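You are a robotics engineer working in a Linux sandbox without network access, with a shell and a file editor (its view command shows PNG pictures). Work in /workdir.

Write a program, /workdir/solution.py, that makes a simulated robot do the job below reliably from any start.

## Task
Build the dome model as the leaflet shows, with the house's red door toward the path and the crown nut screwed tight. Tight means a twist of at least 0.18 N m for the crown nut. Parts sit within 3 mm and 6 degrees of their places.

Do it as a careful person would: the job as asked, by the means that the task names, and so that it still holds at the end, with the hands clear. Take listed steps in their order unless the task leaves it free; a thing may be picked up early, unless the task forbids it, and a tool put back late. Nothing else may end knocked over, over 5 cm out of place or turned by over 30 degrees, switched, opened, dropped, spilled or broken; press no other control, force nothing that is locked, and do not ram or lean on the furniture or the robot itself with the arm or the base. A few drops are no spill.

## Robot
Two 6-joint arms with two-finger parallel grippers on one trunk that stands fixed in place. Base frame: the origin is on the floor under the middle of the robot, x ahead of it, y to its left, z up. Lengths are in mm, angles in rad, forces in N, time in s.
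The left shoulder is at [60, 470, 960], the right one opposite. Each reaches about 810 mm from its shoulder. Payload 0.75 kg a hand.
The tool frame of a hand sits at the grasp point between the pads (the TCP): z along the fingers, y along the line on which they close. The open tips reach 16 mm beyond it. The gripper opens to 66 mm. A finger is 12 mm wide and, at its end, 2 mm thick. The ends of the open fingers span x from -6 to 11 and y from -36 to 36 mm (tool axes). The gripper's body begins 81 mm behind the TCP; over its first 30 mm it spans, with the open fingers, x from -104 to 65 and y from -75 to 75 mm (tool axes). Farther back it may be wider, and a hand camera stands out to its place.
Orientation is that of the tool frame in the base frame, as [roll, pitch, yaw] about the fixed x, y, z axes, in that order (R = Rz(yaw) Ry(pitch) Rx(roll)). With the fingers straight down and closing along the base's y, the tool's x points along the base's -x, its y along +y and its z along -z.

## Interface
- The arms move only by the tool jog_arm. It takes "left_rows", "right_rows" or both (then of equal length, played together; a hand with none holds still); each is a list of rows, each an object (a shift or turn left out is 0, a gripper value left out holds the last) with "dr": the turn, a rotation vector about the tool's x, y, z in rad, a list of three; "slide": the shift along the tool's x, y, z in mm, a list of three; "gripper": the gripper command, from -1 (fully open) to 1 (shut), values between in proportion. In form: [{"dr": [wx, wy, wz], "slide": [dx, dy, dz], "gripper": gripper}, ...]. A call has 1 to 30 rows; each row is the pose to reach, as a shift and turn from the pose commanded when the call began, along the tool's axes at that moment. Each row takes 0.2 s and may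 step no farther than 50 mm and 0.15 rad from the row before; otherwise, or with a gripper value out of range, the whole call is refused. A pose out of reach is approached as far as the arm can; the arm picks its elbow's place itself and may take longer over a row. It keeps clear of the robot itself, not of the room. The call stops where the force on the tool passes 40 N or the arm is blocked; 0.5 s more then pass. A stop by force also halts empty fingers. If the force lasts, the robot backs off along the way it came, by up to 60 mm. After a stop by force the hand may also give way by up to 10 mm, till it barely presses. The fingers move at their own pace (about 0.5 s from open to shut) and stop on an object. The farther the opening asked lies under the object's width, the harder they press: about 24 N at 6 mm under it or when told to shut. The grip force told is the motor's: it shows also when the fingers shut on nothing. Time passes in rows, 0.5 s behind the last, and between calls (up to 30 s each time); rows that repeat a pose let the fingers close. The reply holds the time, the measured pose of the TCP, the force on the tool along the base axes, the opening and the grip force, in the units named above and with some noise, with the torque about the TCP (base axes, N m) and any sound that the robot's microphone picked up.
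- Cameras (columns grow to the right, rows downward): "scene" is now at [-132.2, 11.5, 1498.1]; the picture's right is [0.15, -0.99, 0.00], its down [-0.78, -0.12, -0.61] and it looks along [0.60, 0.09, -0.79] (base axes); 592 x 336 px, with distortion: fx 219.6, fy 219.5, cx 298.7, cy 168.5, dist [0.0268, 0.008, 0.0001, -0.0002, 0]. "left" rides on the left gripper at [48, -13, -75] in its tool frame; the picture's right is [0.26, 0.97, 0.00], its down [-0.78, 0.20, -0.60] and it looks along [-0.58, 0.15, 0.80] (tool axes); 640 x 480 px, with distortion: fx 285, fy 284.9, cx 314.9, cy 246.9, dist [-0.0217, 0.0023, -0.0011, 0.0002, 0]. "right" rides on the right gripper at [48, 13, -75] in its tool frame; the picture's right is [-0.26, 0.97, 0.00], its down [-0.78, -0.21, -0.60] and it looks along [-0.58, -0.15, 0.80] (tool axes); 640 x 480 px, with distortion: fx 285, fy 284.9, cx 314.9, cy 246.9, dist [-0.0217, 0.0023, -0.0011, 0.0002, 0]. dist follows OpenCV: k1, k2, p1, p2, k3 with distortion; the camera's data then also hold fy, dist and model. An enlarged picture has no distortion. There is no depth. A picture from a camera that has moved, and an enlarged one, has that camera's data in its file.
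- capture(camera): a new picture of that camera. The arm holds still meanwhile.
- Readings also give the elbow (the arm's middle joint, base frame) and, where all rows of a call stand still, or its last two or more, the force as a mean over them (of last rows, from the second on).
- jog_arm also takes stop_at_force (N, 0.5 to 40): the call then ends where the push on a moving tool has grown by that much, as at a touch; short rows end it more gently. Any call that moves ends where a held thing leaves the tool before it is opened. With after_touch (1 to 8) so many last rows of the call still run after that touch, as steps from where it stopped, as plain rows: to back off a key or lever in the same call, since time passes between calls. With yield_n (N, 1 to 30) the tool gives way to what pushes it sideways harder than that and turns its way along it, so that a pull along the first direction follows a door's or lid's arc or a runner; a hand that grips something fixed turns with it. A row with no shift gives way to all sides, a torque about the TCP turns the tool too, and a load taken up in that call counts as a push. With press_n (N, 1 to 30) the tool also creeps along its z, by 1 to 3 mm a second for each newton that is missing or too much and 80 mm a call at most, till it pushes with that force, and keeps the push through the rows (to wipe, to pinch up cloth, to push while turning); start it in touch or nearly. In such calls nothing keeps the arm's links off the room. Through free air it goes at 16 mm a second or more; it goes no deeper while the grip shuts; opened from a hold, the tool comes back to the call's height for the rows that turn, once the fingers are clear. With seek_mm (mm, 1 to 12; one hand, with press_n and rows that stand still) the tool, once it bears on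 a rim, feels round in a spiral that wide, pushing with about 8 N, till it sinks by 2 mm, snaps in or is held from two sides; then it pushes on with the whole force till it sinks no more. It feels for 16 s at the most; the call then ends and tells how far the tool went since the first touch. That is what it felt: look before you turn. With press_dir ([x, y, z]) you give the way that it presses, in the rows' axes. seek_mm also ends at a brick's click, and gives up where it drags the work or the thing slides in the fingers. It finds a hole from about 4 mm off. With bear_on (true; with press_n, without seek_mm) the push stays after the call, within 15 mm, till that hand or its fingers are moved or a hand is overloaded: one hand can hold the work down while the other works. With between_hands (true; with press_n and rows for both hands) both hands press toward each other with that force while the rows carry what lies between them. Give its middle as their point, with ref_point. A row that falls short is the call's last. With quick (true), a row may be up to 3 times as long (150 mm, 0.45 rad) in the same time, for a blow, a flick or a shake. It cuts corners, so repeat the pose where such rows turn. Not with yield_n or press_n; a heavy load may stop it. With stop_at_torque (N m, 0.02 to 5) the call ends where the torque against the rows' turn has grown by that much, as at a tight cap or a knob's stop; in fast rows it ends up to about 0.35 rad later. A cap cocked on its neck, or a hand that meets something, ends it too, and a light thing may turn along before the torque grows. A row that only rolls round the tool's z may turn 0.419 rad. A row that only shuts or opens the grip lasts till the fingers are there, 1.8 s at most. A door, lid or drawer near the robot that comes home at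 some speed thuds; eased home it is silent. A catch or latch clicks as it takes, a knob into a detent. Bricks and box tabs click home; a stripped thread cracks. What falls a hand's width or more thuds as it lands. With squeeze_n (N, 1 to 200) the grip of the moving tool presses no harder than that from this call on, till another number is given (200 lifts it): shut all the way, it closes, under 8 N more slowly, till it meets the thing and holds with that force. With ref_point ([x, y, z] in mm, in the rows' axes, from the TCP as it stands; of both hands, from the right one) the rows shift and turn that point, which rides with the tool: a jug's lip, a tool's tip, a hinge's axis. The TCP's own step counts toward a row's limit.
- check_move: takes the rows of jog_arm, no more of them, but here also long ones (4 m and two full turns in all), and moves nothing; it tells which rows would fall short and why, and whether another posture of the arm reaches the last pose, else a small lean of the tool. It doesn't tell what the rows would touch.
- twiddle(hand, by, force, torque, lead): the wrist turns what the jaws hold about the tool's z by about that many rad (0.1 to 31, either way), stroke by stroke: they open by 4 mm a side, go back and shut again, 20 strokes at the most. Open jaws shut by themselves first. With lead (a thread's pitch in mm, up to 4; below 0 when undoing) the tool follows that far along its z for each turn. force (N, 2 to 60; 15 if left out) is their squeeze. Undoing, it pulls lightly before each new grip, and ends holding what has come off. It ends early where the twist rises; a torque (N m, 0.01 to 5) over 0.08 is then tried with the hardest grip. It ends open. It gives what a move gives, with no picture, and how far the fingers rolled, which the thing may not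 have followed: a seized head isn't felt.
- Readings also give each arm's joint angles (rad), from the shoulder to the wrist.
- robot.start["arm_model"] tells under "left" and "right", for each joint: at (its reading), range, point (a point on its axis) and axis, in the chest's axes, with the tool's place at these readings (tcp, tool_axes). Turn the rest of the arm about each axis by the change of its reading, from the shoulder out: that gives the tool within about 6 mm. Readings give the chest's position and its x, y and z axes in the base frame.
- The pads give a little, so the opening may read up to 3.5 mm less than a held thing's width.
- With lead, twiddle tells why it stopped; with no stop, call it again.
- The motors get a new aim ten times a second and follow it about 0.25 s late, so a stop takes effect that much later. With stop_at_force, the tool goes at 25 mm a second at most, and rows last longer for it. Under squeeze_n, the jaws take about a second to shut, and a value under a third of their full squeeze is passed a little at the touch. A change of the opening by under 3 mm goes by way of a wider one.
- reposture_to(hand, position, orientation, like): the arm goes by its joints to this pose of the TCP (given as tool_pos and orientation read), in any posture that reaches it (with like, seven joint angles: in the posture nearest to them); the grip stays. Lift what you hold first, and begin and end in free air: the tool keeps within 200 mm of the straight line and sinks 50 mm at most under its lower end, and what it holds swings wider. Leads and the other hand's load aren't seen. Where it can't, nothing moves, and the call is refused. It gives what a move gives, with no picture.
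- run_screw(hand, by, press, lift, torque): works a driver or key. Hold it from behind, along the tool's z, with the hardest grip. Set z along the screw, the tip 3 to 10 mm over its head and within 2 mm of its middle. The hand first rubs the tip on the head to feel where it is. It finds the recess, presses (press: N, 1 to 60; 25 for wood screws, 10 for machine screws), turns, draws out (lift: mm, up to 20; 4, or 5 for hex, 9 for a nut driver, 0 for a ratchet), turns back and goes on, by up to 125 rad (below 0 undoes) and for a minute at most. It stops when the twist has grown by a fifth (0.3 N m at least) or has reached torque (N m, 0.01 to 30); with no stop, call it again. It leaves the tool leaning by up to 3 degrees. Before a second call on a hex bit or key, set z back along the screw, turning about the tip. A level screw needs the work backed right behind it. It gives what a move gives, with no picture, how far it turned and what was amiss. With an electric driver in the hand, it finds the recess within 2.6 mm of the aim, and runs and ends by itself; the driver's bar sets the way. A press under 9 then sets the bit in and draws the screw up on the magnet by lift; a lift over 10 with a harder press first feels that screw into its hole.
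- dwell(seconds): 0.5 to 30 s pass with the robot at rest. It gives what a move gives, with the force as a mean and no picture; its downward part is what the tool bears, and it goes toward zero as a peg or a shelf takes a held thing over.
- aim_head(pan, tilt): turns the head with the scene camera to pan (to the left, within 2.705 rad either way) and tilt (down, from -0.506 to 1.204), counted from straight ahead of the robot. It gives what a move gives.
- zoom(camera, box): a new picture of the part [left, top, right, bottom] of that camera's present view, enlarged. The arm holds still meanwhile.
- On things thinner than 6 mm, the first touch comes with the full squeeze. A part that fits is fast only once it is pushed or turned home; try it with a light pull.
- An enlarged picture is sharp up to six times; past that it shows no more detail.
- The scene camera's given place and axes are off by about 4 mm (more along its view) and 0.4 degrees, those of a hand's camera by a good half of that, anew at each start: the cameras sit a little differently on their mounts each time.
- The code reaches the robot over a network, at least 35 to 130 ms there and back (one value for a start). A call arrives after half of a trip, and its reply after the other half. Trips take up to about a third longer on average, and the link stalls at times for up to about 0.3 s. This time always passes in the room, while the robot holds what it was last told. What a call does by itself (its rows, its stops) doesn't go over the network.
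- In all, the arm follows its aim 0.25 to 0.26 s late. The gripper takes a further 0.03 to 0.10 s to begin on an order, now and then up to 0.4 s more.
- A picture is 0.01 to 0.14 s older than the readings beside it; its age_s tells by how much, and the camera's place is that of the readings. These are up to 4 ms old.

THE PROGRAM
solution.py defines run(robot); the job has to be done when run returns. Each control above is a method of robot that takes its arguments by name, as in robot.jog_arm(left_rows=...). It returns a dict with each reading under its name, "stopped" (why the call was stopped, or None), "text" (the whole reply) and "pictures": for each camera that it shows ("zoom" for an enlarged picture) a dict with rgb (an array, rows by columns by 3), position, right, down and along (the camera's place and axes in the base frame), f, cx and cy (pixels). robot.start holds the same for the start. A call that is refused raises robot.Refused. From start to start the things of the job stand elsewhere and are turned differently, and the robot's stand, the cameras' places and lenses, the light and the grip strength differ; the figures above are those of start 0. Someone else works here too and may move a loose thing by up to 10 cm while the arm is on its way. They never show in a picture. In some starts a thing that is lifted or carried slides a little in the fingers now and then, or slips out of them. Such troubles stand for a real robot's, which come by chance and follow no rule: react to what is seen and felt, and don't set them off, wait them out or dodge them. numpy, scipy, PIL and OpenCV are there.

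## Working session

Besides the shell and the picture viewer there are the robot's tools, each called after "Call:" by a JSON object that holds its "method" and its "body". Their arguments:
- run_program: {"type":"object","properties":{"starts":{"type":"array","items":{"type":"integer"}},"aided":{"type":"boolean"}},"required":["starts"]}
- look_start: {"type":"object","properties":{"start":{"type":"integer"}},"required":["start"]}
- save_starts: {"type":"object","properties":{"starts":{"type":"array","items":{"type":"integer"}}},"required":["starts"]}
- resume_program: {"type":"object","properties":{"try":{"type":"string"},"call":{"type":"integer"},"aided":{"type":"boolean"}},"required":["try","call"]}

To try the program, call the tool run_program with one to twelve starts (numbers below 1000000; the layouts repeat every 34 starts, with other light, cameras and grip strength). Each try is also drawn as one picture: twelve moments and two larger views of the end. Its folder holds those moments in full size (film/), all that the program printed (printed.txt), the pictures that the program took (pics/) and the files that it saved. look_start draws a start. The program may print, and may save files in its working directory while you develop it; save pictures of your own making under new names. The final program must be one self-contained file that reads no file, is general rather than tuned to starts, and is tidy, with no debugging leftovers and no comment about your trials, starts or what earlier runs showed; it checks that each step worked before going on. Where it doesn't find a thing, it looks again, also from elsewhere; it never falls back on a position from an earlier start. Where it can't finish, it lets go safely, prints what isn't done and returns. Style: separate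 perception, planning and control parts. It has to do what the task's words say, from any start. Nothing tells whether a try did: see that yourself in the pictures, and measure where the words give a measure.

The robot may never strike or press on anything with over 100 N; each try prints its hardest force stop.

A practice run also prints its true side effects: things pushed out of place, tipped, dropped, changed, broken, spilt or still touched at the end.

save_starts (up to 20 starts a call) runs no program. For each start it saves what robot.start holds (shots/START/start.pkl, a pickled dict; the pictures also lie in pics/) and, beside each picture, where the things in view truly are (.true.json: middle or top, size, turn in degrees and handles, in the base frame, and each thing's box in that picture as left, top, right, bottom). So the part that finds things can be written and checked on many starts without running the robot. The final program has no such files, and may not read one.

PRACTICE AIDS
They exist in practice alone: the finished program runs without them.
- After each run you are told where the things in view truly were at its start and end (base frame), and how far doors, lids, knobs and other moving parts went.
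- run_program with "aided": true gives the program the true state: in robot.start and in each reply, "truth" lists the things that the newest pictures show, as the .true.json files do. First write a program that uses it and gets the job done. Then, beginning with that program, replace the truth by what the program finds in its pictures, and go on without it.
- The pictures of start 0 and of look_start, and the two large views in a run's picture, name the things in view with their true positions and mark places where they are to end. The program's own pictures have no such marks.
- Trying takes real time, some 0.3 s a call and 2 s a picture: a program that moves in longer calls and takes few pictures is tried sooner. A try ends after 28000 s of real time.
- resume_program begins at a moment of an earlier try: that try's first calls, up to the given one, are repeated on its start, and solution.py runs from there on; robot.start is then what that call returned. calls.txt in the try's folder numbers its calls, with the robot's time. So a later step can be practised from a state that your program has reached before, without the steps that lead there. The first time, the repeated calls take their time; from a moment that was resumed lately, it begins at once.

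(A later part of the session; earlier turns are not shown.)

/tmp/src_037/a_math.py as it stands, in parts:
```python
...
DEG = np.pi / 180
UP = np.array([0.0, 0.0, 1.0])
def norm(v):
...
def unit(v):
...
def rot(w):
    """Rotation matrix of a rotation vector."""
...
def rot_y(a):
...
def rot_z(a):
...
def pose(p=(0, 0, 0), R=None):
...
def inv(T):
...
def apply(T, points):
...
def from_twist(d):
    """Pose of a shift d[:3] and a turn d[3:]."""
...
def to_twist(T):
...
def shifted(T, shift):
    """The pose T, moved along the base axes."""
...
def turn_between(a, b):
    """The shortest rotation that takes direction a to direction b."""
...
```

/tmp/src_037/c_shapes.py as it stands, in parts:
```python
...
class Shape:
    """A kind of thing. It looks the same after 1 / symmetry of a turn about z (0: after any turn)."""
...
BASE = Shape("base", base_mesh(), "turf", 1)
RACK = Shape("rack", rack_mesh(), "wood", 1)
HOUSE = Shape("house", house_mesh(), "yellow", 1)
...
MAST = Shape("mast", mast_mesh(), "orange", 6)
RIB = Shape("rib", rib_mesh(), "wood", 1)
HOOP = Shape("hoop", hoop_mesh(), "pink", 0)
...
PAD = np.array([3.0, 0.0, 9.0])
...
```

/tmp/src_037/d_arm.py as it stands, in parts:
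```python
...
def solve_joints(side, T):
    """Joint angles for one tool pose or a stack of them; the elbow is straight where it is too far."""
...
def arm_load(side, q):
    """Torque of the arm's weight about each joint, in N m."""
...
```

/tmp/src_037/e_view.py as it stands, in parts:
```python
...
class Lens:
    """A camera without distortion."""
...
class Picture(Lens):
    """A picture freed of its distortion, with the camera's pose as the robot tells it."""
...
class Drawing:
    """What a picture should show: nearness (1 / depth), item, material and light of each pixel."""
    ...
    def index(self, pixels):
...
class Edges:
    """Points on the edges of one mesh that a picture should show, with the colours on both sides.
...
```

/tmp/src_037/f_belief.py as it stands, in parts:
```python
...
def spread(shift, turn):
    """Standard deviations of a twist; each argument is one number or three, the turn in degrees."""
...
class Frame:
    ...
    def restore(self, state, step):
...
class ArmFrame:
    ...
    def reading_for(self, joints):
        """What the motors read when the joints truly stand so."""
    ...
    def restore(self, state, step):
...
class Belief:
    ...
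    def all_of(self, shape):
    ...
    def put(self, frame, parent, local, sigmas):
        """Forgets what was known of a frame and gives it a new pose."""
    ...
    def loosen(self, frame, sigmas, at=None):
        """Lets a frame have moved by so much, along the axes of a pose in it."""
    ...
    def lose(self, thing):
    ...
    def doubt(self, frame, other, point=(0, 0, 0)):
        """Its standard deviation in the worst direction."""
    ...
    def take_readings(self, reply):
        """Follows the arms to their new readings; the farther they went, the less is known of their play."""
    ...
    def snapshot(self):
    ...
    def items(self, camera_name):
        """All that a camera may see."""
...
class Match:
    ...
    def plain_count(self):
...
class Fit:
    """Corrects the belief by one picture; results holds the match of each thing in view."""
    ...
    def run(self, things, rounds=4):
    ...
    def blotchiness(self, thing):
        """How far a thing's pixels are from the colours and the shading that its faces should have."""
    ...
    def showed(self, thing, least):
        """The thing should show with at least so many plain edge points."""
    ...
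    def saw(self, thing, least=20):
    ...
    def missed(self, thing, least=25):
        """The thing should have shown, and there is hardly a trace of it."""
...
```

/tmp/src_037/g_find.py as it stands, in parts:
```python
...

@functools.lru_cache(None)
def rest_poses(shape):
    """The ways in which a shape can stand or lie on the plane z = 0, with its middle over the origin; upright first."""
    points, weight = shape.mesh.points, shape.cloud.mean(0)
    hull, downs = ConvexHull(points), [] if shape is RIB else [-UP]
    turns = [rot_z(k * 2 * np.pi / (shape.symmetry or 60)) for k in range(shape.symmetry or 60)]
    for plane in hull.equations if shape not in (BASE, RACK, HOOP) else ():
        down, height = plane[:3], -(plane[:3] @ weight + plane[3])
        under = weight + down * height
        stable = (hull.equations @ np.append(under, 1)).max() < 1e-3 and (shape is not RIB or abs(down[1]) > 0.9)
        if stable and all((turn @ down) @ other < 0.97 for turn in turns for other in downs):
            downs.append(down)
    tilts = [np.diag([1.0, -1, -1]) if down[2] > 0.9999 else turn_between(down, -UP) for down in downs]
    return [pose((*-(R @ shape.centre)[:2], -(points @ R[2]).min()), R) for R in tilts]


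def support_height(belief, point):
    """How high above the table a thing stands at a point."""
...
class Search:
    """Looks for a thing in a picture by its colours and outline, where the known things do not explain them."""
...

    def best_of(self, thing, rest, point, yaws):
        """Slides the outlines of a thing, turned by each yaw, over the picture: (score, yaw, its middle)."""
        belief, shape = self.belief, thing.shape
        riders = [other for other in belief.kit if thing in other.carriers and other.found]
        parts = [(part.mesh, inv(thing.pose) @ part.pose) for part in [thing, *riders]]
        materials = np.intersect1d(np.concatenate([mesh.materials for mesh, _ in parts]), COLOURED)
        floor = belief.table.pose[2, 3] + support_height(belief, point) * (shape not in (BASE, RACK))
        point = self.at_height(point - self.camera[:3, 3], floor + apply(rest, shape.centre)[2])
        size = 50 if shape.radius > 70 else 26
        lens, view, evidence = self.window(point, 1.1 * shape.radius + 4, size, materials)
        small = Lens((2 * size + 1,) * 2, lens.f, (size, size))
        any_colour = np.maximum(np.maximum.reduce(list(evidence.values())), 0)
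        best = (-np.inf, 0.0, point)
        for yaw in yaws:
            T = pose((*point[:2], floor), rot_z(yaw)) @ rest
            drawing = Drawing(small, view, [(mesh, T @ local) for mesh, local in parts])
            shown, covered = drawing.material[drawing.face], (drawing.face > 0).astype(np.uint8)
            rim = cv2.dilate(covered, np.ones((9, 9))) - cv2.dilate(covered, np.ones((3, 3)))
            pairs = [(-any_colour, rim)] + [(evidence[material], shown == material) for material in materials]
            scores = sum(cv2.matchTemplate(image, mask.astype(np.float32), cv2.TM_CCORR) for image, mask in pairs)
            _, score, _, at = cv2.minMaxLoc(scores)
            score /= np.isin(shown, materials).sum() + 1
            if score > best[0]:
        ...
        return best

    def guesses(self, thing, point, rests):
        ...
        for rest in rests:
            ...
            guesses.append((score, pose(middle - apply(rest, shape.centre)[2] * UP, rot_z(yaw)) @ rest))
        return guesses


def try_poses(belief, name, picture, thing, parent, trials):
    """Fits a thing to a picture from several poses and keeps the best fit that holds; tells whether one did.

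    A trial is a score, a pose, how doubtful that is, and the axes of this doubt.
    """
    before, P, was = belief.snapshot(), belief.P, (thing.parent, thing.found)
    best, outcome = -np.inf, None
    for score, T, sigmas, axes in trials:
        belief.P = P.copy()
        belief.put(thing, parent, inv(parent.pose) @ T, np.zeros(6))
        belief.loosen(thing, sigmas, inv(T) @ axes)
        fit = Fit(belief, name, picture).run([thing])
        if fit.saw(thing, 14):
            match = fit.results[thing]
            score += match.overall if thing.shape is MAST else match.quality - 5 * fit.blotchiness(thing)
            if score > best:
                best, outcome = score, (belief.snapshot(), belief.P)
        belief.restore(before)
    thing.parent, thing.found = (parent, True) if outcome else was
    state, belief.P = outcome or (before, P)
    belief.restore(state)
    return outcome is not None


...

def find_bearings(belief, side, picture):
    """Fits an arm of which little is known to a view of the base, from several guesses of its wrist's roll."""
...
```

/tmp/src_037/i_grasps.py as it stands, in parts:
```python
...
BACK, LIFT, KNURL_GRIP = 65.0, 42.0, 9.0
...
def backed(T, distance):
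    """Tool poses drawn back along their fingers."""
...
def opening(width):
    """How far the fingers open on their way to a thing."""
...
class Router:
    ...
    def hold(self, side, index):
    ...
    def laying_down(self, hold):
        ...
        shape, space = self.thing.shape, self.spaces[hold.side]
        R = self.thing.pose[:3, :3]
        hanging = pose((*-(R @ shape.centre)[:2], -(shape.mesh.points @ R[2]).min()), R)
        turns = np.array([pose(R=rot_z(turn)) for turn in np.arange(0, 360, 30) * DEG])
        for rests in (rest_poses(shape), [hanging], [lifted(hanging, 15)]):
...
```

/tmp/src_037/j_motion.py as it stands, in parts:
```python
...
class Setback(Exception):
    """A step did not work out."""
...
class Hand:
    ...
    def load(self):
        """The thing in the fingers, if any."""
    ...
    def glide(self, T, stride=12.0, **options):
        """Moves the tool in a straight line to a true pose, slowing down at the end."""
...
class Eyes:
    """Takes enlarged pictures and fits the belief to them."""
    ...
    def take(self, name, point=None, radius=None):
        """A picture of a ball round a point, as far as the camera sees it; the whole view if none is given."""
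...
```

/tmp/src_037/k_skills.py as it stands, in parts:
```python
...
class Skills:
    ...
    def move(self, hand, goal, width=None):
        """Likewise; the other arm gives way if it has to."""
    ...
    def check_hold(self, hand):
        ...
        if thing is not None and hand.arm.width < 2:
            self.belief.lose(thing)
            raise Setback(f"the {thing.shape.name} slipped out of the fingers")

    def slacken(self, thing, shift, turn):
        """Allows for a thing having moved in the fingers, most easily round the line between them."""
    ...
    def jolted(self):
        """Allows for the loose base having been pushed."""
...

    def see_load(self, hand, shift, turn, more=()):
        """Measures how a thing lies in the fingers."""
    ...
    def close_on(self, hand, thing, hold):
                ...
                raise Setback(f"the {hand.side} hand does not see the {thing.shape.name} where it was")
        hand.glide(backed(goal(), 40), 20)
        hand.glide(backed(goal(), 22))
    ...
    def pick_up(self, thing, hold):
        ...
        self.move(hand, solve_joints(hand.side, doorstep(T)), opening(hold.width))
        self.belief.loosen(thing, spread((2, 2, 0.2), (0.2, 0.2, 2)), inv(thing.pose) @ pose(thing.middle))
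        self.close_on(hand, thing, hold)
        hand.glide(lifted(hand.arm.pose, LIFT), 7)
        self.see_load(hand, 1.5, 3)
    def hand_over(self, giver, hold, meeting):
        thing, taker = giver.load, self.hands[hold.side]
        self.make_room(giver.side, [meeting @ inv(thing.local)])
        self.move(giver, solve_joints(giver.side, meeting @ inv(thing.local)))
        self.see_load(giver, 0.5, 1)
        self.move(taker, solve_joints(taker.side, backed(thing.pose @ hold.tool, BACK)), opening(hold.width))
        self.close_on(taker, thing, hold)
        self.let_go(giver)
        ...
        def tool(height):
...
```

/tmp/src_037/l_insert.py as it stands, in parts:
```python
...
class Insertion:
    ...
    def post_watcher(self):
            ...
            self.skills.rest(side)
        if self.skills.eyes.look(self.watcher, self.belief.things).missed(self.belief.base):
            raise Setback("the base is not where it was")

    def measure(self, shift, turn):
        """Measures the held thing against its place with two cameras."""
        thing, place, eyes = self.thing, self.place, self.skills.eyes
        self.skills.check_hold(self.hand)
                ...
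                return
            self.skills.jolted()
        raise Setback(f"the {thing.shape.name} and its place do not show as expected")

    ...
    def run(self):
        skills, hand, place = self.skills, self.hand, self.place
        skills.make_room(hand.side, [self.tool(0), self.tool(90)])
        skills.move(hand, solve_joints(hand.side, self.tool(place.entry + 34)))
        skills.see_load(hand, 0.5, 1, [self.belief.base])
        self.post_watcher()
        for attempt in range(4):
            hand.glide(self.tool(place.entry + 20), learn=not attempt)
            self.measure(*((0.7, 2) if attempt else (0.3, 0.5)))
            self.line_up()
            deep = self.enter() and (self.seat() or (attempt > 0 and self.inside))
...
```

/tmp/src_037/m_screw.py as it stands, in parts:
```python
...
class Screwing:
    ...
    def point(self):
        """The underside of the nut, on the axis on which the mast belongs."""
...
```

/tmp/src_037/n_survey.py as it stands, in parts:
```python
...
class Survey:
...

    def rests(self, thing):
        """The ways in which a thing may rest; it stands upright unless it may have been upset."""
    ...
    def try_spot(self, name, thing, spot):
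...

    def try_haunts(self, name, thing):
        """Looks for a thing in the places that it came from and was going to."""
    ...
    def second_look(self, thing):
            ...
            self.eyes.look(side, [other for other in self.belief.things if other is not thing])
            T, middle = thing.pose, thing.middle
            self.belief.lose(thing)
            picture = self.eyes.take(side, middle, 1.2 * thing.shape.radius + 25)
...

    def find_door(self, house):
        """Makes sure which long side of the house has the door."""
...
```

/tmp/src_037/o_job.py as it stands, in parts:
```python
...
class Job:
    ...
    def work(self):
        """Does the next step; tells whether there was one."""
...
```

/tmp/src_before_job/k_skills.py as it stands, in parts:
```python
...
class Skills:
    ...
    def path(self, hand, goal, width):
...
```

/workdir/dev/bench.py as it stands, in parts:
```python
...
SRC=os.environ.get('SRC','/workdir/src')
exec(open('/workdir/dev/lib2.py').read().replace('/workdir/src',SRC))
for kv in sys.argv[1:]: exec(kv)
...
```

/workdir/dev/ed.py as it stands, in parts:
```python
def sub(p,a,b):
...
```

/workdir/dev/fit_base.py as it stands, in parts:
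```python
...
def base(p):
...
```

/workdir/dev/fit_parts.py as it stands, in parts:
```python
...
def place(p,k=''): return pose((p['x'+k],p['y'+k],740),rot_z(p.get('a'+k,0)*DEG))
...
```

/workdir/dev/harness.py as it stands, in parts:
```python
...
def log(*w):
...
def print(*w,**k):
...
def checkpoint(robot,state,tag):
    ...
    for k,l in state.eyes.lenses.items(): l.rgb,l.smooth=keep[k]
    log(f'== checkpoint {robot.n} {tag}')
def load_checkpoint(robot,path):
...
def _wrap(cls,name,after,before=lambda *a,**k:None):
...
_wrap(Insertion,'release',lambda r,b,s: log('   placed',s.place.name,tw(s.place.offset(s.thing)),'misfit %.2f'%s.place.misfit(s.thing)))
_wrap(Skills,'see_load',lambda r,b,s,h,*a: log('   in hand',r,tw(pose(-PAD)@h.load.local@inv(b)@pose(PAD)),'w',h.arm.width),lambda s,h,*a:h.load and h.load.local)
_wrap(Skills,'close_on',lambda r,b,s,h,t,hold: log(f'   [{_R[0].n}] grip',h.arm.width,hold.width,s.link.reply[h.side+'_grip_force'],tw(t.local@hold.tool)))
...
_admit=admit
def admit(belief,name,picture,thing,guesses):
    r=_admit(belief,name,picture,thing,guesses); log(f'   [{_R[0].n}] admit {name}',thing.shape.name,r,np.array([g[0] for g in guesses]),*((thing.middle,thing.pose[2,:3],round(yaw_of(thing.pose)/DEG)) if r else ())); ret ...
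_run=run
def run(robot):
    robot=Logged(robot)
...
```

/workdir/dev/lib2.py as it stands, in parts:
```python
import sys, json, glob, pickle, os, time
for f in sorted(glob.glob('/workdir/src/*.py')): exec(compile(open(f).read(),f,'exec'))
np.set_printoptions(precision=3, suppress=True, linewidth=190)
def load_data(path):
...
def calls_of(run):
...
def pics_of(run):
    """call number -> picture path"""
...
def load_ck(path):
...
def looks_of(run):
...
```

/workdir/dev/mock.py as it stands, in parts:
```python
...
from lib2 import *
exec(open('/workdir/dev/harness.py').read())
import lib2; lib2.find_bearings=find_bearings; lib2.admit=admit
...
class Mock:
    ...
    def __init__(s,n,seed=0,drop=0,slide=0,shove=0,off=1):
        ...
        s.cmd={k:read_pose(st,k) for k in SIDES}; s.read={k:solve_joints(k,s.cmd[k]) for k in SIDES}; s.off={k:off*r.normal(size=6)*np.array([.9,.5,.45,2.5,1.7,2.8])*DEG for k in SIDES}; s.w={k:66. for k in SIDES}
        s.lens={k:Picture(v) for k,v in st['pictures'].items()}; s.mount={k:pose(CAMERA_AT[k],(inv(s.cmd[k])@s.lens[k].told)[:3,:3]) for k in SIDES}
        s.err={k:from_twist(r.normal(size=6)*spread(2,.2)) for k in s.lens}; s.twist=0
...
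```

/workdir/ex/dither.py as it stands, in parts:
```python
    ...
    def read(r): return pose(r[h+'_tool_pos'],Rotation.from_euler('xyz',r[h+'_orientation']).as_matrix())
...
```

```bash
cd /workdir
cat > dev/replay.py <<'P'
"""Replay(run, n): recorded replies as a robot; moments(run, ck, hooks) replays with the code that made the run."""
import sys, json, glob, pickle, os, time, copy
SRC=os.environ.get('SRC','/workdir/src')
exec(open('/workdir/dev/lib2.py').read().replace("'/workdir/src/*.py'","SRC+'/*.py'"))
class Done(Exception): pass
class Replay:
    class Refused(Exception): pass
    def __init__(s,run,n,last=10**6): s.n,s.last=n,last; s.C={c[0]:c for c in calls_of(run)}; s.P=pics_of(run)
    def __getattr__(s,name):
        def f(**a):
            s.n+=1
            if s.n>s.last or s.n not in s.C or s.C[s.n][1]!=name: raise Done(s.n)
            r=dict(s.C[s.n][3])
            if s.n in s.P: r['pictures']={'zoom' if name=='zoom' else a['camera']:load_data(s.P[s.n])}
            return r
        return f
def replay(run,n,last=10**6):
    job=load_ck(f'/workdir/runs/{run}/ck_{n}.pkl'); R=job.skills.link.robot=Replay(run,n,last); return job,R
def dump(obj,path):
    ids={}
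    for k,v in list(globals().items()):
        if isinstance(v,Shape): ids[id(v)]=('g',k); ids[id(v.mesh)]=('m',k)
        elif isinstance(v,type) and v.__module__==Shape.__module__: ids[id(v)]=('g',k)
    class P(pickle.Pickler):
        def persistent_id(s,o): return ('r',) if isinstance(o,Replay) else ids.get(id(o))
    with open(path,'wb') as f: P(f).dump(obj)
def picture_of(run,n,gain,cache={}):
    if run not in cache: cache[run]=pics_of(run)
    p=Picture(load_data(cache[run][n])); p.gain=gain; return p
def tw(T): return to_twist(T)*np.r_[1,1,1,[1/DEG]*3]
P
cat > dev/harvest.py <<'P'
"""Saves the belief before each look at a held thing (run with SRC=the code of that run)."""
exec(open('/workdir/dev/replay.py').read())
os.makedirs('/tmp/held',exist_ok=True)
old=Eyes.look
def look(s,name,things,point=None,radius=None):
    held=[t for t in s.belief.things if t.parent in s.belief.arms.values()]
    who=sys._getframe(1).f_code.co_name; n=s.link.robot.n+1
    if held: dump(dict(belief=s.belief,name=name,gain=s.lenses[name].gain,things=things,thing=held[0],who=who,run=RUN,n=n),f'/tmp/held/{RUN}_{n:04d}_{who}_{held[0].shape.name}.pkl')
    return old(s,name,things,point,radius)
Eyes.look=look
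for RUN in sys.argv[1:]:
    cks=sorted(int(f.split('ck_')[1][:-4]) for f in glob.glob(f'/workdir/runs/{RUN}/ck_*.pkl')); tags=dict((int(l.split()[2]),l.split()[3]) for l in open(f'/workdir/runs/{RUN}/log.txt') if l.startswith('== check'))
    for a,b in zip(cks,cks[1:]):
        if tags[a] in('recover','screw'): continue
        job,R=replay(RUN,a,b)
        try: job.work()
        except (Done,Setback) as e: pass
        if R.n<b: print(RUN,a,tags[a],'diverged at',R.n,'of',b)
P
cd dev; export OMP_NUM_THREADS=1; time ( SRC=/tmp/src_037 python3 harvest.py 037_start43 037_start34 037_start76 & SRC=/tmp/src_037 python3 harvest.py 037_start36 037_start46 037_start86; wait ); ls /tmp/held | wc -l; ls /tmp/held | sed 's/.*_[0-9]\{4\}_//' | sort | uniq -c; du -sh /tmp/held
python3 - <<'P'
import glob,re,collections
c=collections.Counter(); odd=[]
for d in sorted(glob.glob('/workdir/runs/03[37]_start*')):
    L=open(d+'/log.txt').read().split('\n'); LK=None
    for i,l in enumerate(L):
        if ' step ' in l: part=l.split()[2]
        if '] measure' in l:
            for k in(1,2):
                m=re.findall(part+r':([\d.]+)/(\d+)',L[i-k]); c['n']+=1
                if m and int(m[0][1])>=20 and float(m[0][0])<0.45: odd.append((d[-10:],L[i-k].split()[0],part,k,m[0]))
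print(c,len(odd)); print([o for o in odd if 'start43' not in o[0]])
P
```

```text
699
     52 close_on_rib.pkl
     24 measure_hoop.pkl
     24 measure_house.pkl
     24 measure_mast.pkl
     26 measure_nut.pkl
    176 measure_rib.pkl
     24 measure_roof.pkl
     52 measure_tree.pkl
      6 post_watcher_hoop.pkl
      6 post_watcher_house.pkl
      6 post_watcher_mast.pkl
      6 post_watcher_nut.pkl
     38 post_watcher_rib.pkl
      6 post_watcher_roof.pkl
     12 post_watcher_tree.pkl
     12 see_load_hoop.pkl
     14 see_load_house.pkl
     13 see_load_mast.pkl
     12 see_load_nut.pkl
    125 see_load_rib.pkl
     12 see_load_roof.pkl
     29 see_load_tree.pkl
126M	/tmp/held
Counter({'n': 1304}) 38
[('033_start0', '[164]', 'tree', 2, ('0.42', '80')), ('33_start15', '[517]', 'rib', 2, ('0.43', '53')), ('33_start18', '[439]', 'rib', 1, ('0.44', '150')), ('33_start18', '[538]', 'nut', 1, ('0.39', '119')), ('33_start35', '[565]', 'nut', 2, ('0.31', '42')), ('33_start37', '[617]', 'nut', 2, ('0.42', '42')), ('33_start39', '[475]', 'rib', 2, ('0.41', '60')), ('33_start39', '[484]', 'rib', 2, ('0.41', '63')), ('33_start39', '[510]', 'hoop', 1, ('0.19', '259')), ('33_start47', '[549]', 'nut', 2, ('0.32', '28')), ('33_start48', '[212]', 'mast', 2, ('0.32', '83')), ('33_start48', '[497]', 'rib', 2, ('0.42', '57')), ('33_start52', '[457]', 'rib', 2, ('0.40', '67')), ('33_start52', '[463]', 'rib', 2, ('0.27', '56')), ('33_start53', '[229]', 'mast', 2, ('0.41', '74')), ('33_start53', '[401]', 'rib', 2, ('0.39', '29')), ('33_start53', '[547]', 'nut', 1, ('0.44', '115')), ('37_start36', '[588]', 'nut', 2, ('0.39', '41')), ('37_start38', '[127]', 'roof', 1, ('0.38', '155')), ('37_start38', '[133]', 'roof', 1, ('0.39', '141')), ('37_start49', '[503]', 'rib', 2, ('0.39', '56')), ('37_start50',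 '[474]', 'rib', 2, ('0.35', '53')), ('37_start51', '[508]', 'rib', 2, ('0.42', '60')), ('37_start76', '[397]', 'rib', 2, ('0.44', '64')), ('37_start76', '[403]', 'rib', 2, ('0.37', '58')), ('37_start85', '[172]', 'tree', 1, ('0.41', '71')), ('37_start85', '[572]', 'nut', 1, ('0.42', '109'))]
real	3m55.647s
user	7m18.599s
sys	0m3.888s
```

```bash
cd /workdir; python3 - <<'P'
import sys; sys.path.insert(0,'dev')
from ed import *
s=open('src/g_find.py').read()
a=s.index('def try_poses('); b=s.index('def find_bearings(')
new='''def try_poses(belief, thing, parent, trials, merit, least=-np.inf):
    """Puts a thing in several poses and keeps the best, if it scores more than a least; tells whether one did.

    A trial is a score, a pose, how doubtful that is, and the axes of this doubt. merit fits the thing and adds to the score.
    """
    before, P, was = belief.snapshot(), belief.P, (thing.parent, thing.found)
    outcome = None
    for score, T, sigmas, axes in trials:
        belief.P = P.copy()
        belief.put(thing, parent, inv(parent.pose) @ T, np.zeros(6))
        belief.loosen(thing, sigmas, inv(T) @ axes)
        score += merit()
        if score > least:
            least, outcome = score, (belief.snapshot(), belief.P)
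        belief.restore(before)
    thing.parent, thing.found = (parent, True) if outcome else was
    state, belief.P = outcome or (before, P)
    belief.restore(state)
    return outcome is not None


def admit(belief, name, picture, thing, guesses):
    """Takes a thing as found on the table if one of the best guesses of its pose holds; tells whether one did.

    Colours do not tell how the mast is turned about its shaft, nor which end of the house is which.
    """
    def merit():
        fit = Fit(belief, name, picture).run([thing])
        if not fit.saw(thing, 14):
            return -np.inf
        match = fit.results[thing]
        return match.overall if thing.shape is MAST else match.quality - 5 * fit.blotchiness(thing)

    floor = 0.1 if thing.shape in (BASE, RACK) else 3
    least, trials = max(0.25, max(score for score, _ in guesses) - 0.15), []
    for score, T in guesses:
        tilt, middle = floor / 3 if T[2, 2] > 0.999 else 3, pose(apply(T, thing.shape.centre))
        poses = {MAST: [T @ pose(R=rot_z(turn)) for turn in np.arange(0, 60, 12) * DEG],
                 HOUSE: [T, middle @ pose(R=rot_z(np.pi)) @ inv(middle) @ T]}.get(thing.shape, [T])
        trials += [(score, T, spread((5, 5, floor), (tilt, tilt, 5)), middle) for T in poses if score > least]
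    return try_poses(belief, thing, belief.table, trials, merit)


def find_in_fingers(belief, fits, thing):
    """Where a held thing matches some fits ill, tries whether it has slid or swung between the fingers.

    Tells whether it has.
    """
    def support(fits):
        counts, qualities = np.array([(fit.results[thing].plain_count(), fit.results[thing].quality)
                                      for fit in fits if fit.showed(thing, 14)] + [(10, 0.4)]).T
        return np.sqrt(counts) @ (qualities - 0.4) / np.sqrt(60 * len(fits))

    def merit():
        return support([Fit(belief, fit.name, fit.picture).run([thing]) for fit in fits])

    if all(fit.results[thing].quality > 0.62 for fit in fits if fit.showed(thing, 14)):
        return False
    fits = sorted(fits, key=lambda fit: fit.name == thing.parent.side)
    pad = thing.parent.pose @ pose(PAD)
    trials = [(-0.1 * abs(turn), pad @ pose(R=rot_y(turn)) @ inv(pad) @ thing.pose, spread((7, 1, 7), (2, 5, 2)), pad)
              for turn in np.arange(-40, 50, 10) * DEG]
    return try_poses(belief, thing, thing.parent, trials, merit, support(fits) + 0.12)


'''
open('src/g_find.py','w').write(s[:a]+new+s[b:])
P
cat > dev/slide_test.py <<'P'
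"""slide_test.py kind shape count size: artificial slides on recorded pictures"""
exec(open('/workdir/dev/replay.py').read())
kind,shape,count,size=sys.argv[1],sys.argv[2],int(sys.argv[3]),float(sys.argv[4])
F=sorted(glob.glob(f'/tmp/held/*_{kind}_{shape}.pkl')); rng=np.random.default_rng(1)
def num(f): return int(f.split('_')[2])
cases=[]
for f in F:
    if 'start43' in f and 405<num(f)<615: continue
    nxt=f.replace('_%04d_'%num(f),'_%04d_'%(num(f)+1))
    if kind=='measure' and nxt in F: cases.append([f,nxt])
    if kind!='measure': cases.append([f])
rng.shuffle(cases); res=[]; t0=time.time()
for case in cases[:count]:
    D=[load_ck(f) for f in case]; d=D[0]; B,t=d['belief'],d['thing']; views=[(x['name'],picture_of(x['run'],x['n'],x['gain'])) for x in D]
    st,P=B.snapshot(),B.P.copy()
    for n,p in views: Fit(B,n,p).run(d['things'])
    truth=t.local; B.restore(st); B.P=P
    e=rng.normal(size=6)*spread((7,0,7),(0,10,0))*size; t.local=pose(PAD)@from_twist(e)@pose(-PAD)@t.local
    fits=[Fit(B,n,p).run(d['things']) for n,p in views]; q=[round(f.results[t].quality,2) if t in f.results else None for f in fits]
    def err(): return np.linalg.norm(apply(t.local,t.shape.cloud)-apply(truth,t.shape.cloud),axis=1).max()
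    e0=err(); r=find_in_fingers(B,fits,t); e1=err()
    q1=[round(f.results[t].quality,2) if t in f.results else None for f in [Fit(B,n,p).run(d['things']) for n,p in views]]
    res.append((e0,e1,r))
    if e1>3 or (r and not size): print(case[0][10:-4],(e*np.r_[1,1,1,57,57,57])[[0,2,4]].round(),q,q1,r,'%.1f -> %.1f'%(e0,e1))
res=np.array(res); print(kind,shape,'n',len(res),'wrong before',(res[:,0]>3).sum(),'after',(res[:,1]>3).sum(),'moved',res[:,2].sum(),'%.1fs each'%((time.time()-t0)/len(res)))
P
cd dev; export OMP_NUM_THREADS=1; python3 slide_test.py measure rib 30 1 > /tmp/o1 & python3 slide_test.py see_load rib 30 1 | tail -12; wait; cat /tmp/o1
```

```text
037_start36_0270_see_load_rib [18. -9. -8.] [0.38] [0.65] True 21.6 -> 9.9
037_start43_0229_see_load_rib [ -3.  -8. -21.] [0.35] [0.82] True 46.3 -> 18.5
037_start46_0435_see_load_rib [ 6. -4.  7.] [0.62] [0.61] False 5.2 -> 5.2
037_start34_0314_see_load_rib [14. -4. -1.] [0.19] [0.58] True 15.6 -> 8.3
037_start36_0402_see_load_rib [ -0. -12.  -6.] [0.7] [0.69] False 10.6 -> 10.6
037_start34_0299_see_load_rib [ 4.  3. -9.] [0.6] [0.73] True 16.1 -> 11.0
037_start46_0314_see_load_rib [ -7.  -5. -13.] [0.64] [0.67] False 22.5 -> 22.5
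037_start34_0375_see_load_rib [-7.  4. -2.] [0.58] [0.78] True 10.6 -> 7.6
037_start34_0444_see_load_rib [-2. -2. -7.] [0.65] [0.69] False 14.2 -> 14.2
037_start34_0440_see_load_rib [-5.  1.  2.] [0.86] [0.86] False 7.2 -> 7.2
037_start76_0326_see_load_rib [-2.  2.  7.] [0.59] [0.64] True 11.5 -> 19.8
see_load rib n 30 wrong before 25 after 16 moved 16.0 1.3s each
037_start36_0447_measure_rib [ 2. -2.  7.] [0.52, 0.44] [0.55, 0.8] True 7.0 -> 7.5
037_start76_0257_measure_rib [-0. -2.  2.] [0.72, 0.79] [0.74, 0.78] False 3.5 -> 3.5
037_start46_0494_measure_rib [  1.   9. -27.] [0.41, 0.02] [0.64, 0.74] True 47.2 -> 5.6
037_start36_0478_measure_rib [-4. -8. -2.] [0.48, 0.81] [0.65, 0.82] True 8.0 -> 5.7
measure rib n 30 wrong before 25 after 4 moved 26.0 3.0s each
```

```bash
cd /workdir/dev; export OMP_NUM_THREADS=1; (python3 slide_test.py measure rib 70 0; python3 slide_test.py see_load rib 70 0;  for s in hoop mast; do python3 slide_test.py measure $s 12 0;  python3 slide_test.py measure $s 12 1; done) > /tmp/o1 & for s in house roof tree nut; do python3 slide_test.py measure $s 12 0;  python3 slide_test.py measure $s 12 0.6; python3 slide_test.py see_load $s 12 0;  done; wait; cat /tmp/o1
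cat > /tmp/t9.py <<'P'
exec(open('/workdir/dev/replay.py').read())
o=[]
for f in sorted(glob.glob('/tmp/held/*close_on_rib.pkl'))[::2]:
    d=load_ck(f); B,t=d['belief'],d['thing']; n=t.pose[:3,1]; cam=B.cameras['scene'].pose
    c=lambda k:abs(n@unit(B.cameras[k].pose[:3,3]-t.middle))
    view=pose(cam[:3,3],turn_between(cam[:3,2],unit(t.middle-cam[:3,3]))@cam[:3,:3]); L=Lens((592,336),1300,(296,168))
    e=Edges(Drawing(L,view,B.items('scene')),t.mesh,inv(view)@t.pose)
    o.append('%.2f/%.2f/%.2f:%d'%(c(t.parent.side),c(d['name']),c('scene'),e.plain.sum()))
print(*o)
P
python3 /tmp/t9.py
```

```text
037_start76_0063_measure_house [0. 0. 0.] [0.85, 0.58] [0.85, 0.63] True 0.0 -> 0.6
measure house n 12 wrong before 0 after 0 moved 1.0 1.5s each
measure house n 12 wrong before 7 after 0 moved 9.0 2.5s each
see_load house n 12 wrong before 0 after 0 moved 0.0 0.3s each
measure roof n 12 wrong before 0 after 0 moved 0.0 1.1s each
measure roof n 12 wrong before 5 after 0 moved 9.0 2.3s each
see_load roof n 12 wrong before 0 after 0 moved 0.0 0.4s each
measure tree n 12 wrong before 0 after 0 moved 0.0 0.9s each
measure tree n 12 wrong before 5 after 0 moved 5.0 1.7s each
see_load tree n 12 wrong before 0 after 0 moved 0.0 0.3s each
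measure nut n 12 wrong before 0 after 0 moved 0.0 2.3s each
measure nut n 12 wrong before 4 after 0 moved 5.0 3.0s each
see_load nut n 12 wrong before 0 after 0 moved 0.0 0.6s each
037_start36_0510_measure_rib [-0. -0.  0.] [0.52, 0.68] [0.57, 0.74] True 0.0 -> 0.2
measure rib n 70 wrong before 0 after 0 moved 1.0 1.2s each
037_start46_0332_see_load_rib [0. 0. 0.] [0.09] [0.45] True 0.0 -> 8.4
see_load rib n 70 wrong before 0 after 1 moved 1.0 0.6s each
measure hoop n 12 wrong before 0 after 0 moved 0.0 0.5s each
037_start46_0558_measure_hoop [-13.  -3.   2.] [0.85, 0.76] [0.86, 0.79] False 11.3 -> 11.3
037_start43_0674_measure_hoop [-8. 14.  7.] [0.46, 0.06] [0.84, 0.83] True 24.5 -> 4.2
037_start34_0530_measure_hoop [-12.   1.  -7.] [0.04, 0.33] [0.73, 0.81] True 23.7 -> 6.2
037_start34_0537_measure_hoop [-7.  1. -5.] [0.69, 0.79] [0.69, 0.82] False 6.4 -> 6.4
037_start76_0432_measure_hoop [ 6. -6. -5.] [0.63, 0.04] [0.83, 0.85] True 12.8 -> 8.6
037_start36_0534_measure_hoop [-8. -0. -3.] [0.1, 0.39] [0.73, 0.75] True 12.7 -> 5.1
037_start36_0541_measure_hoop [  5.   6. -15.] [0.78, 0.81] [0.78, 0.82] False 7.1 -> 7.1
measure hoop n 12 wrong before 11 after 7 moved 8.0 3.1s each
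measure mast n 12 wrong before 0 after 0 moved 0.0 1.0s each
037_start46_0249_measure_mast [-13.  -3.   2.] [0.33, 0.04] [0.37, 0.44] True 16.7 -> 15.0
037_start43_0210_measure_mast [-8. 14.  7.] [0.17, 0.03] [0.44, 0.75] True 27.7 -> 4.4
measure mast n 12 wrong before 12 after 2 moved 12.0 3.6s each
0.07/0.84/0.43:67 0.09/0.06/0.16:21 0.09/0.77/0.89:33 0.08/0.07/0.31:36 0.09/0.06/0.20:25 0.08/0.96/0.82:99 0.06/0.06/0.23:64 0.07/0.98/0.56:64 0.07/0.06/0.31:43 0.10/0.76/0.09:0 0.08/0.08/0.57:74 0.11/0.99/0.50:64 0.09/0.08/0.22:31 0.07/0.07/0.31:65 0.09/0.06/0.32:67 0.07/0.07/0.32:62 0.07/0.08/0.06:27 0.11/0.84/0.37:101 0.10/0.10/0.17:60 0.13/0.76/0.63:69 0.08/0.07/0.48:106 0.10/0.07/0.47:89 0.13/0.84/0.20:66 0.10/0.07/0.18:42 0.10/0.07/0.37:64 0.13/0.06/0.06:35
```

```bash
cd /workdir; cat dev/ed.py; python3 - <<'P'
import sys; sys.path.insert(0,'dev')
from ed import *
# ---- slides
s=open('src/k_skills.py').read()
a=s.index('    def see_load('); b=s.index('        hand.glide(backed(goal(), 40), 20)')
s=s[:a]+'''    def see_load(self, hand, shift, turn, more=(), watcher=None, ball=None):
        """Measures how a thing lies in the fingers; gives the fits. A watching camera looks at a ball (middle, radius)."""
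        self.check_hold(hand)
        thing = hand.load
        self.slacken(thing, shift, turn)
        fits = [self.eyes.look(hand.side, [thing, *more])]
        if watcher is not None:
            fits.append(self.eyes.look(watcher, [thing, *more], *ball))
        return find_in_fingers(self.belief, fits, thing, more)

    @staticmethod
    def check_slide(hand, planned):
        """A plan is void where the thing has slid far from the hold that it was made for."""
        change = to_twist(inv(planned.tool @ pose(PAD)) @ hand.hold.tool @ pose(PAD))
        if norm(change[:3]) > 8 or norm(change[3:]) > 10 * DEG:
            raise Setback(f"the {hand.load.shape.name} slid in the fingers")

    def sight(self, hand, thing, fit):
        """Makes sure that a hand at the doorstep of a grasp has the thing in its fit, or looks again."""
        if not fit.saw(thing, 14):
            self.belief.loosen(thing, spread(6, 4), pose(thing.shape.centre))
            if not self.eyes.look(hand.side, [thing]).saw(thing, 14):
                raise Setback(f"the {hand.side} hand does not see the {thing.shape.name} where it was")

    def close_on(self, hand, thing, hold):
        """From the doorstep of a grasp: closes in, looks and shuts the fingers."""
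        def goal():
            return thing.pose @ hold.tool

        def on_the_mark():
            return np.all(np.abs(apply(inv(hand.arm.pose) @ goal(), PAD) - PAD) < (2.5, 1.5, 2.0))

'''+s[b:]
open('src/k_skills.py','w').write(s)
sub('src/k_skills.py','''@ pose(thing.middle))
        self.close_on(hand, thing, hold)''','''@ pose(thing.middle))
        self.sight(hand, thing, self.eyes.look(hand.side, self.belief.things))
        self.close_on(hand, thing, hold)''')
sub('src/k_skills.py','''        thing, taker = giver.load, self.hands[hold.side]
''','''        thing, taker, planned = giver.load, self.hands[hold.side], giver.hold
''')
sub('src/k_skills.py','''        self.see_load(giver, 0.5, 1)
        self.move(taker, solve_joints(taker.side, backed(thing.pose @ hold.tool, BACK)), opening(hold.width))
''','''        fits = self.see_load(giver, 0.5, 1, watcher="scene", ball=(thing.middle, thing.shape.radius + 25))
        self.check_slide(giver, planned)
        self.move(taker, solve_joints(taker.side, backed(thing.pose @ hold.tool, BACK)), opening(hold.width))
        fits = find_in_fingers(self.belief, [*fits, self.eyes.look(taker.side, self.belief.things)], thing)
        self.check_slide(giver, planned)
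        self.sight(taker, thing, fits[-1])
''')
s=open('src/l_insert.py').read()
a=s.index('        thing, place, eyes = self.thing'); b=s.index('            self.skills.jolted()\n        raise Setback(f"the {thing.shape.name} and its')
s=s[:a]+'''        thing, place = self.thing, self.place
        for scale in (1, 4):
            ball = (apply(place.pose, UP * place.entry) + thing.middle) / 2, max(0.8 * thing.shape.radius, 42)
            fits = self.skills.see_load(self.hand, scale * shift, scale * turn, place.marks, self.watcher, ball)
            seen = any(fit.saw(thing) for fit in fits) and not any(fit.missed(thing) for fit in fits)
            if seen and any(fit.saw(mark) for fit in fits for mark in place.marks):
                return
'''+s[b:]
open('src/l_insert.py','w').write(s)
sub('src/l_insert.py','''        skills, hand, place = self.skills, self.hand, self.place
        skills.make_room''','''        skills, hand, place, planned = self.skills, self.hand, self.place, self.hand.hold
        skills.make_room''')
sub('src/l_insert.py','''        self.post_watcher()
        for attempt in range(4):
            hand.glide(self.tool(place.entry + 20), learn=not attempt)
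            self.measure(*((0.7, 2) if attempt else (0.3, 0.5)))
''','''        skills.check_slide(hand, planned)
        self.post_watcher()
        for attempt in range(4):
            hand.glide(self.tool(place.entry + 20), learn=not attempt)
            self.measure(*((0.7, 2) if attempt else (0.3, 0.5)))
            skills.check_slide(hand, planned)
''')
sub('src/l_insert.py','''        if self.skills.eyes.look(self.watcher, self.belief.things).missed(self.belief.base):
            raise Setback("the base is not where it was")
''','''        fit = self.skills.eyes.look(self.watcher, self.belief.things)
        if fit.missed(self.belief.base):
            raise Setback("the base is not where it was")
        return fit
''')
sub('src/l_insert.py','''        skills.see_load(hand, 0.5, 1, [self.belief.base])
        skills.check_slide(hand, planned)
        self.post_watcher()
''','''        fits = skills.see_load(hand, 0.5, 1, [self.belief.base])
        find_in_fingers(self.belief, [*fits, self.post_watcher()], self.thing)
        skills.check_slide(hand, planned)
''')
s=open('src/g_find.py').read()
a=s.index('def admit('); b=s.index('def find_bearings(')
s=s[:a]+'''def admit(belief, name, picture, thing, guesses, leaning=()):
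    """Takes a thing as found if one of the best guesses of its pose holds, at rest or leaning; tells whether one did.

    Colours do not tell how the mast is turned about its shaft, nor which end of the house is which.
    """
    def merit():
        fit = Fit(belief, name, picture).run([thing])
        if not fit.saw(thing, 14):
            return -np.inf
        match = fit.results[thing]
        return match.overall if thing.shape is MAST else match.quality - 5 * fit.blotchiness(thing)

    floor = 0.1 if thing.shape in (BASE, RACK) else 3
    tilts = [floor / 3 if T[2, 2] > 0.999 else 3 for _, T in guesses]
    guesses = [(score, T, spread((5, 5, floor), (tilt, tilt, 5))) for (score, T), tilt in zip(guesses, tilts)]
    guesses += [(score - 0.1, T, spread(11, 5)) for score, T in leaning]
    least, trials = max(0.25, max(score for score, _, _ in guesses) - 0.15), []
    for score, T, sigmas in guesses:
        middle = pose(apply(T, thing.shape.centre))
        poses = {MAST: [T @ pose(R=rot_z(turn)) for turn in np.arange(0, 60, 12) * DEG],
                 HOUSE: [T, middle @ pose(R=rot_z(np.pi)) @ inv(middle) @ T]}.get(thing.shape, [T])
        trials += [(score, T, sigmas, middle) for T in poses if score > least]
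    return try_poses(belief, thing, belief.table, trials, merit)


def find_in_fingers(belief, fits, thing, more=()):
    """Where a held thing matches some fits ill, tries whether it has slid or swung between the fingers.

    Gives the fits as they are then.
    """
    def support(fits):
        matches = [fit.results[thing] for fit in fits if fit.showed(thing, 14)]
        return sum((match.quality - 0.4) * np.sqrt(match.plain_count() / 60 / len(fits)) for match in matches)

    def merit():
        own_last = sorted(fits, key=lambda fit: fit.name == thing.parent.side)
        return support([Fit(belief, fit.name, fit.picture).run([thing]) for fit in own_last])

    pad = thing.parent.pose @ pose(PAD)
    trials = [(-0.1 * abs(turn), pad @ pose(R=rot_y(turn)) @ inv(pad) @ thing.pose, spread((7, 1, 7), (2, 5, 2)), pad)
              for turn in np.arange(-40, 50, 10) * DEG]
    doubtful = any(fit.results[thing].quality < 0.62 for fit in fits if fit.showed(thing, 14))
    if doubtful and try_poses(belief, thing, thing.parent, trials, merit, support(fits) + 0.12):
        return [Fit(belief, fit.name, fit.picture).run([thing, *more]) for fit in fits]
    return fits


'''+s[b:]
open('src/g_find.py','w').write(s)
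# ---- leaning
sub('src/g_find.py','''@functools.lru_cache(None)
def rest_poses''','''def grounded(shape, R):
    """The pose of a shape that is turned by R and touches the plane z = 0, with its middle over the origin."""
    return pose((*-(R @ shape.centre)[:2], -(shape.mesh.points @ R[2]).min()), R)


@functools.lru_cache(None)
def rest_poses''')
sub('src/g_find.py','''on the plane z = 0, with its middle over the origin; upright first."""
    points, weight = shape.mesh.points, shape.cloud.mean(0)
    hull, downs = ConvexHull(points), [] if shape is RIB else [-UP]''','''on the plane z = 0; upright first."""
    hull, weight, downs = ConvexHull(shape.mesh.points), shape.cloud.mean(0), [] if shape is RIB else [-UP]''')
sub('src/g_find.py','''    return [pose((*-(R @ shape.centre)[:2], -(points @ R[2]).min()), R) for R in tilts]
''','''    return [grounded(shape, R) for R in tilts]
''')
sub('src/i_grasps.py','''        R = self.thing.pose[:3, :3]
        hanging = pose((*-(R @ shape.centre)[:2], -(shape.mesh.points @ R[2]).min()), R)
''','''        hanging = grounded(shape, self.thing.pose[:3, :3])
''')
sub('src/g_find.py','''        return guesses

''','''        return guesses

    def tumble(self, thing, T):
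        """Tilts and raises a pose step by step while that suits the picture better; gives (score, pose)."""
        def attempt(R, lift):
            rest = shifted(grounded(shape, R), lift * UP)
            score, _, middle = self.best_of(thing, rest, apply(T, shape.centre), [0])
            return score - lift / 2000, pose(middle - R @ shape.centre, R), lift

        shape = thing.shape
        score, T, lift = attempt(T[:3, :3], max(apply(T, shape.mesh.points)[:, 2].min() - self.floor(thing, T[:3, 3]), 0))
        for angle in np.array([16, 16, 12, 12, 8, 8, 8, 5, 5, 5, 3, 3, 3]) * DEG:
            moves = [(rot(axis * angle) @ T[:3, :3], lift) for axis in (*np.eye(3), *-np.eye(3))]
            moves += [(T[:3, :3], max(lift + rise * angle, 0)) for rise in (-150, 150) if shape is HOOP]
            score, T, lift = max([(score, T, lift)] + [attempt(*move) for move in moves], key=lambda found: found[0])
        return score, T

    def leanings(self, thing, point, guesses):
        """The best (score, pose) of a thing that leans on something; the hoop may also hang on the model."""
        if thing.shape is HOOP:
            hanging = [shifted(grounded(HOOP, rot_y(tilt * DEG)), lift * UP) for tilt in (0, 18, 40) for lift in (0, 45, 90)]
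            guesses = self.guesses(thing, point, hanging)
        return [self.tumble(thing, T) for score, T in sorted(guesses, key=lambda guess: -guess[0])[:3] if score > -0.3]

''')
sub('src/g_find.py','''    def best_of(self''','''    def floor(self, thing, point):
        """The height of what a thing stands on at a point."""
        return self.belief.table.pose[2, 3] + support_height(self.belief, point) * (thing.shape not in (BASE, RACK))

    def best_of(self''')
sub('src/g_find.py','''        floor = belief.table.pose[2, 3] + support_height(belief, point) * (shape not in (BASE, RACK))
''','''        floor = self.floor(thing, point)
''')
s=open('src/n_survey.py').read()
a=s.index('    def rests('); b=s.index('    def try_haunts(')
s=s[:a]+'''    def try_spot(self, name, thing, spot, hints=()):
        """Looks for a thing at a spot, and in some poses. It stands upright unless it may have been upset."""
        picture = self.eyes.take(name, spot, 1.2 * thing.shape.radius + 25)
        search, upset = Search(self.belief, name, picture), thing in self.skills.upset
        guesses = search.guesses(thing, spot, rest_poses(thing.shape)[:None if upset else 1])
        hinted = [(max(score for score, _ in guesses), T) for T in hints]
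        leaning = search.leanings(thing, spot, guesses + hinted) if upset and thing.shape not in (BASE, RACK) else []
        return admit(self.belief, name, picture, thing, guesses + hinted, leaning)

'''+s[b:]
a=s.index('            T, middle = thing.pose, thing.middle\n'); b=s.index('    def find_door(')
s=s[:a]+'''            self.belief.lose(thing)
            self.try_spot(side, thing, thing.middle, [thing.pose])

'''+s[b:]
open('src/n_survey.py','w').write(s)
sub('dev/harness.py',"log('   in hand',r,","log('   in hand',")
sub('dev/harness.py',"_wrap(Skills,'see_load',lambda r,b,s,h,*a:","_wrap(Skills,'see_load',lambda r,b,s,h,*a,**k:")
sub('dev/harness.py',"lambda s,h,*a:h.load and h.load.local)","lambda s,h,*a,**k:h.load and h.load.local)")
sub('dev/harness.py',"def admit(belief,name,picture,thing,guesses):\n    r=_admit(belief,name,picture,thing,guesses); log(f'   [{_R[0].n}] admit {name}',thing.shape.name,r,np.array([g[0] for g in guesses]),","def admit(belief,name,picture,thing,guesses,leaning=()):\n    r=_admit(belief,name,picture,thing,guesses,leaning); log(f'   [{_R[0].n}] admit {name}',thing.shape.name,r,np.array([g[0] for g in guesses]),np.array([g[0] for g in leaning]),")
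sub('dev/harness.py',"_run=run\n","""_fif=find_in_fingers
def find_in_fingers(belief,fits,thing,more=()):
    b=thing.local; r=_fif(belief,fits,thing,more)
    if r is not fits: log(f'   [{_R[0].n}] SLID',thing.shape.name,tw(pose(-PAD)@thing.local@inv(b)@pose(PAD)),*[f'{f.name}:{f.results[thing].quality:.2f}>{g.results[thing].quality:.2f}' for f,g in zip(fits,r) if thing in f.results and thing in g.results])
    return r
_run=run
""")
P
cat > /tmp/t10.py <<'P'
exec(open('/workdir/dev/replay.py').read())
# the tilted hoop of start 69, in the recorded pictures
run='037_start69'; LK={l[0]:l for l in looks_of(run)}
job=load_ck(f'/workdir/runs/{run}/ck_578.pkl'); B=job.belief; h=B.all_of(HOOP)[0]
for name,n,ln in (('scene',541,540),('scene',588,587),('right',539,538),('right',544,543),('right',547,546),('right',557,556),('right',560,559),('right',572,571)):
    B.lose(h); pic=picture_of(run,n,job.eyes.lenses[name].gain)
    for k,(q,w) in LK[ln][4].items(): a=B.arms[k]; a.read=a.reading_for(q); a.load=arm_load(k,a.read)
    if name!='scene':
        C={c[0]:c for c in calls_of(run)}; m=max(k for k in C if k<n and 'left_width' in C[k][3]); B.take_readings(C[m][3])
    t0=time.time(); S=Search(B,name,pic); spot=np.array([600,-240,748.]); g=S.guesses(h,spot,rest_poses(HOOP)); l=S.leanings(h,spot,g)
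    r=admit(B,name,pic,h,g,l); print(name,n,r,np.array([x[0] for x in g]),np.array([x[0] for x in l]),h.middle,h.pose[2,:3],'%.1fs'%(time.time()-t0))
print(B.base.pose[:3,3],'true hoop-base: 24,-233,+22')
P
OMP_NUM_THREADS=1 python3 /tmp/t10.py
```

```text
def sub(p,a,b):
    p='/workdir/'+p; s=open(p).read(); assert s.count(a)==1,(p,a,s.count(a)); open(p,'w').write(s.replace(a,b))
def cut(p,a,b,new):
    p='/workdir/'+p; s=open(p).read(); assert s.count(a)==1,(p,a,s.count(a)); i=s.index(a); j=s.index(b,i) if b else len(s); open(p,'w').write(s[:i]+new+s[j:])
scene 541 True [0.27] [0.482 0.492 0.483] [ 590.766 -242.669  760.892] [-0.135 -0.063  0.989] 7.8s
scene 588 True [0.273] [0.483 0.489 0.493] [ 590.822 -242.71   760.817] [-0.052  0.139  0.989] 7.9s
right 539 False [-0.116] [ 0.05  -0.53  -0.002] [ 590.822 -242.71   760.817] [-0.052  0.139  0.989] 7.2s
right 544 False [-0.139] [0. 0. 0.] [ 590.822 -242.71   760.817] [-0.052  0.139  0.989] 6.6s
right 547 False [0.148] [0.131 0.335 0.168] [ 590.822 -242.71   760.817] [-0.052  0.139  0.989] 7.9s
right 557 True [0.252] [0.569 0.566 0.   ] [ 589.632 -246.502  758.761] [-0.138 -0.046  0.989] 7.9s
right 560 False [0.197] [0.227 0.    0.245] [ 589.632 -246.502  758.761] [-0.138 -0.046  0.989] 7.0s
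right 572 True [0.243] [0.474 0.465 0.013] [ 590.896 -245.114  760.488] [-0.044  0.134  0.99 ] 7.6s
[570.999  -8.694 739.379] true hoop-base: 24,-233,+22
```

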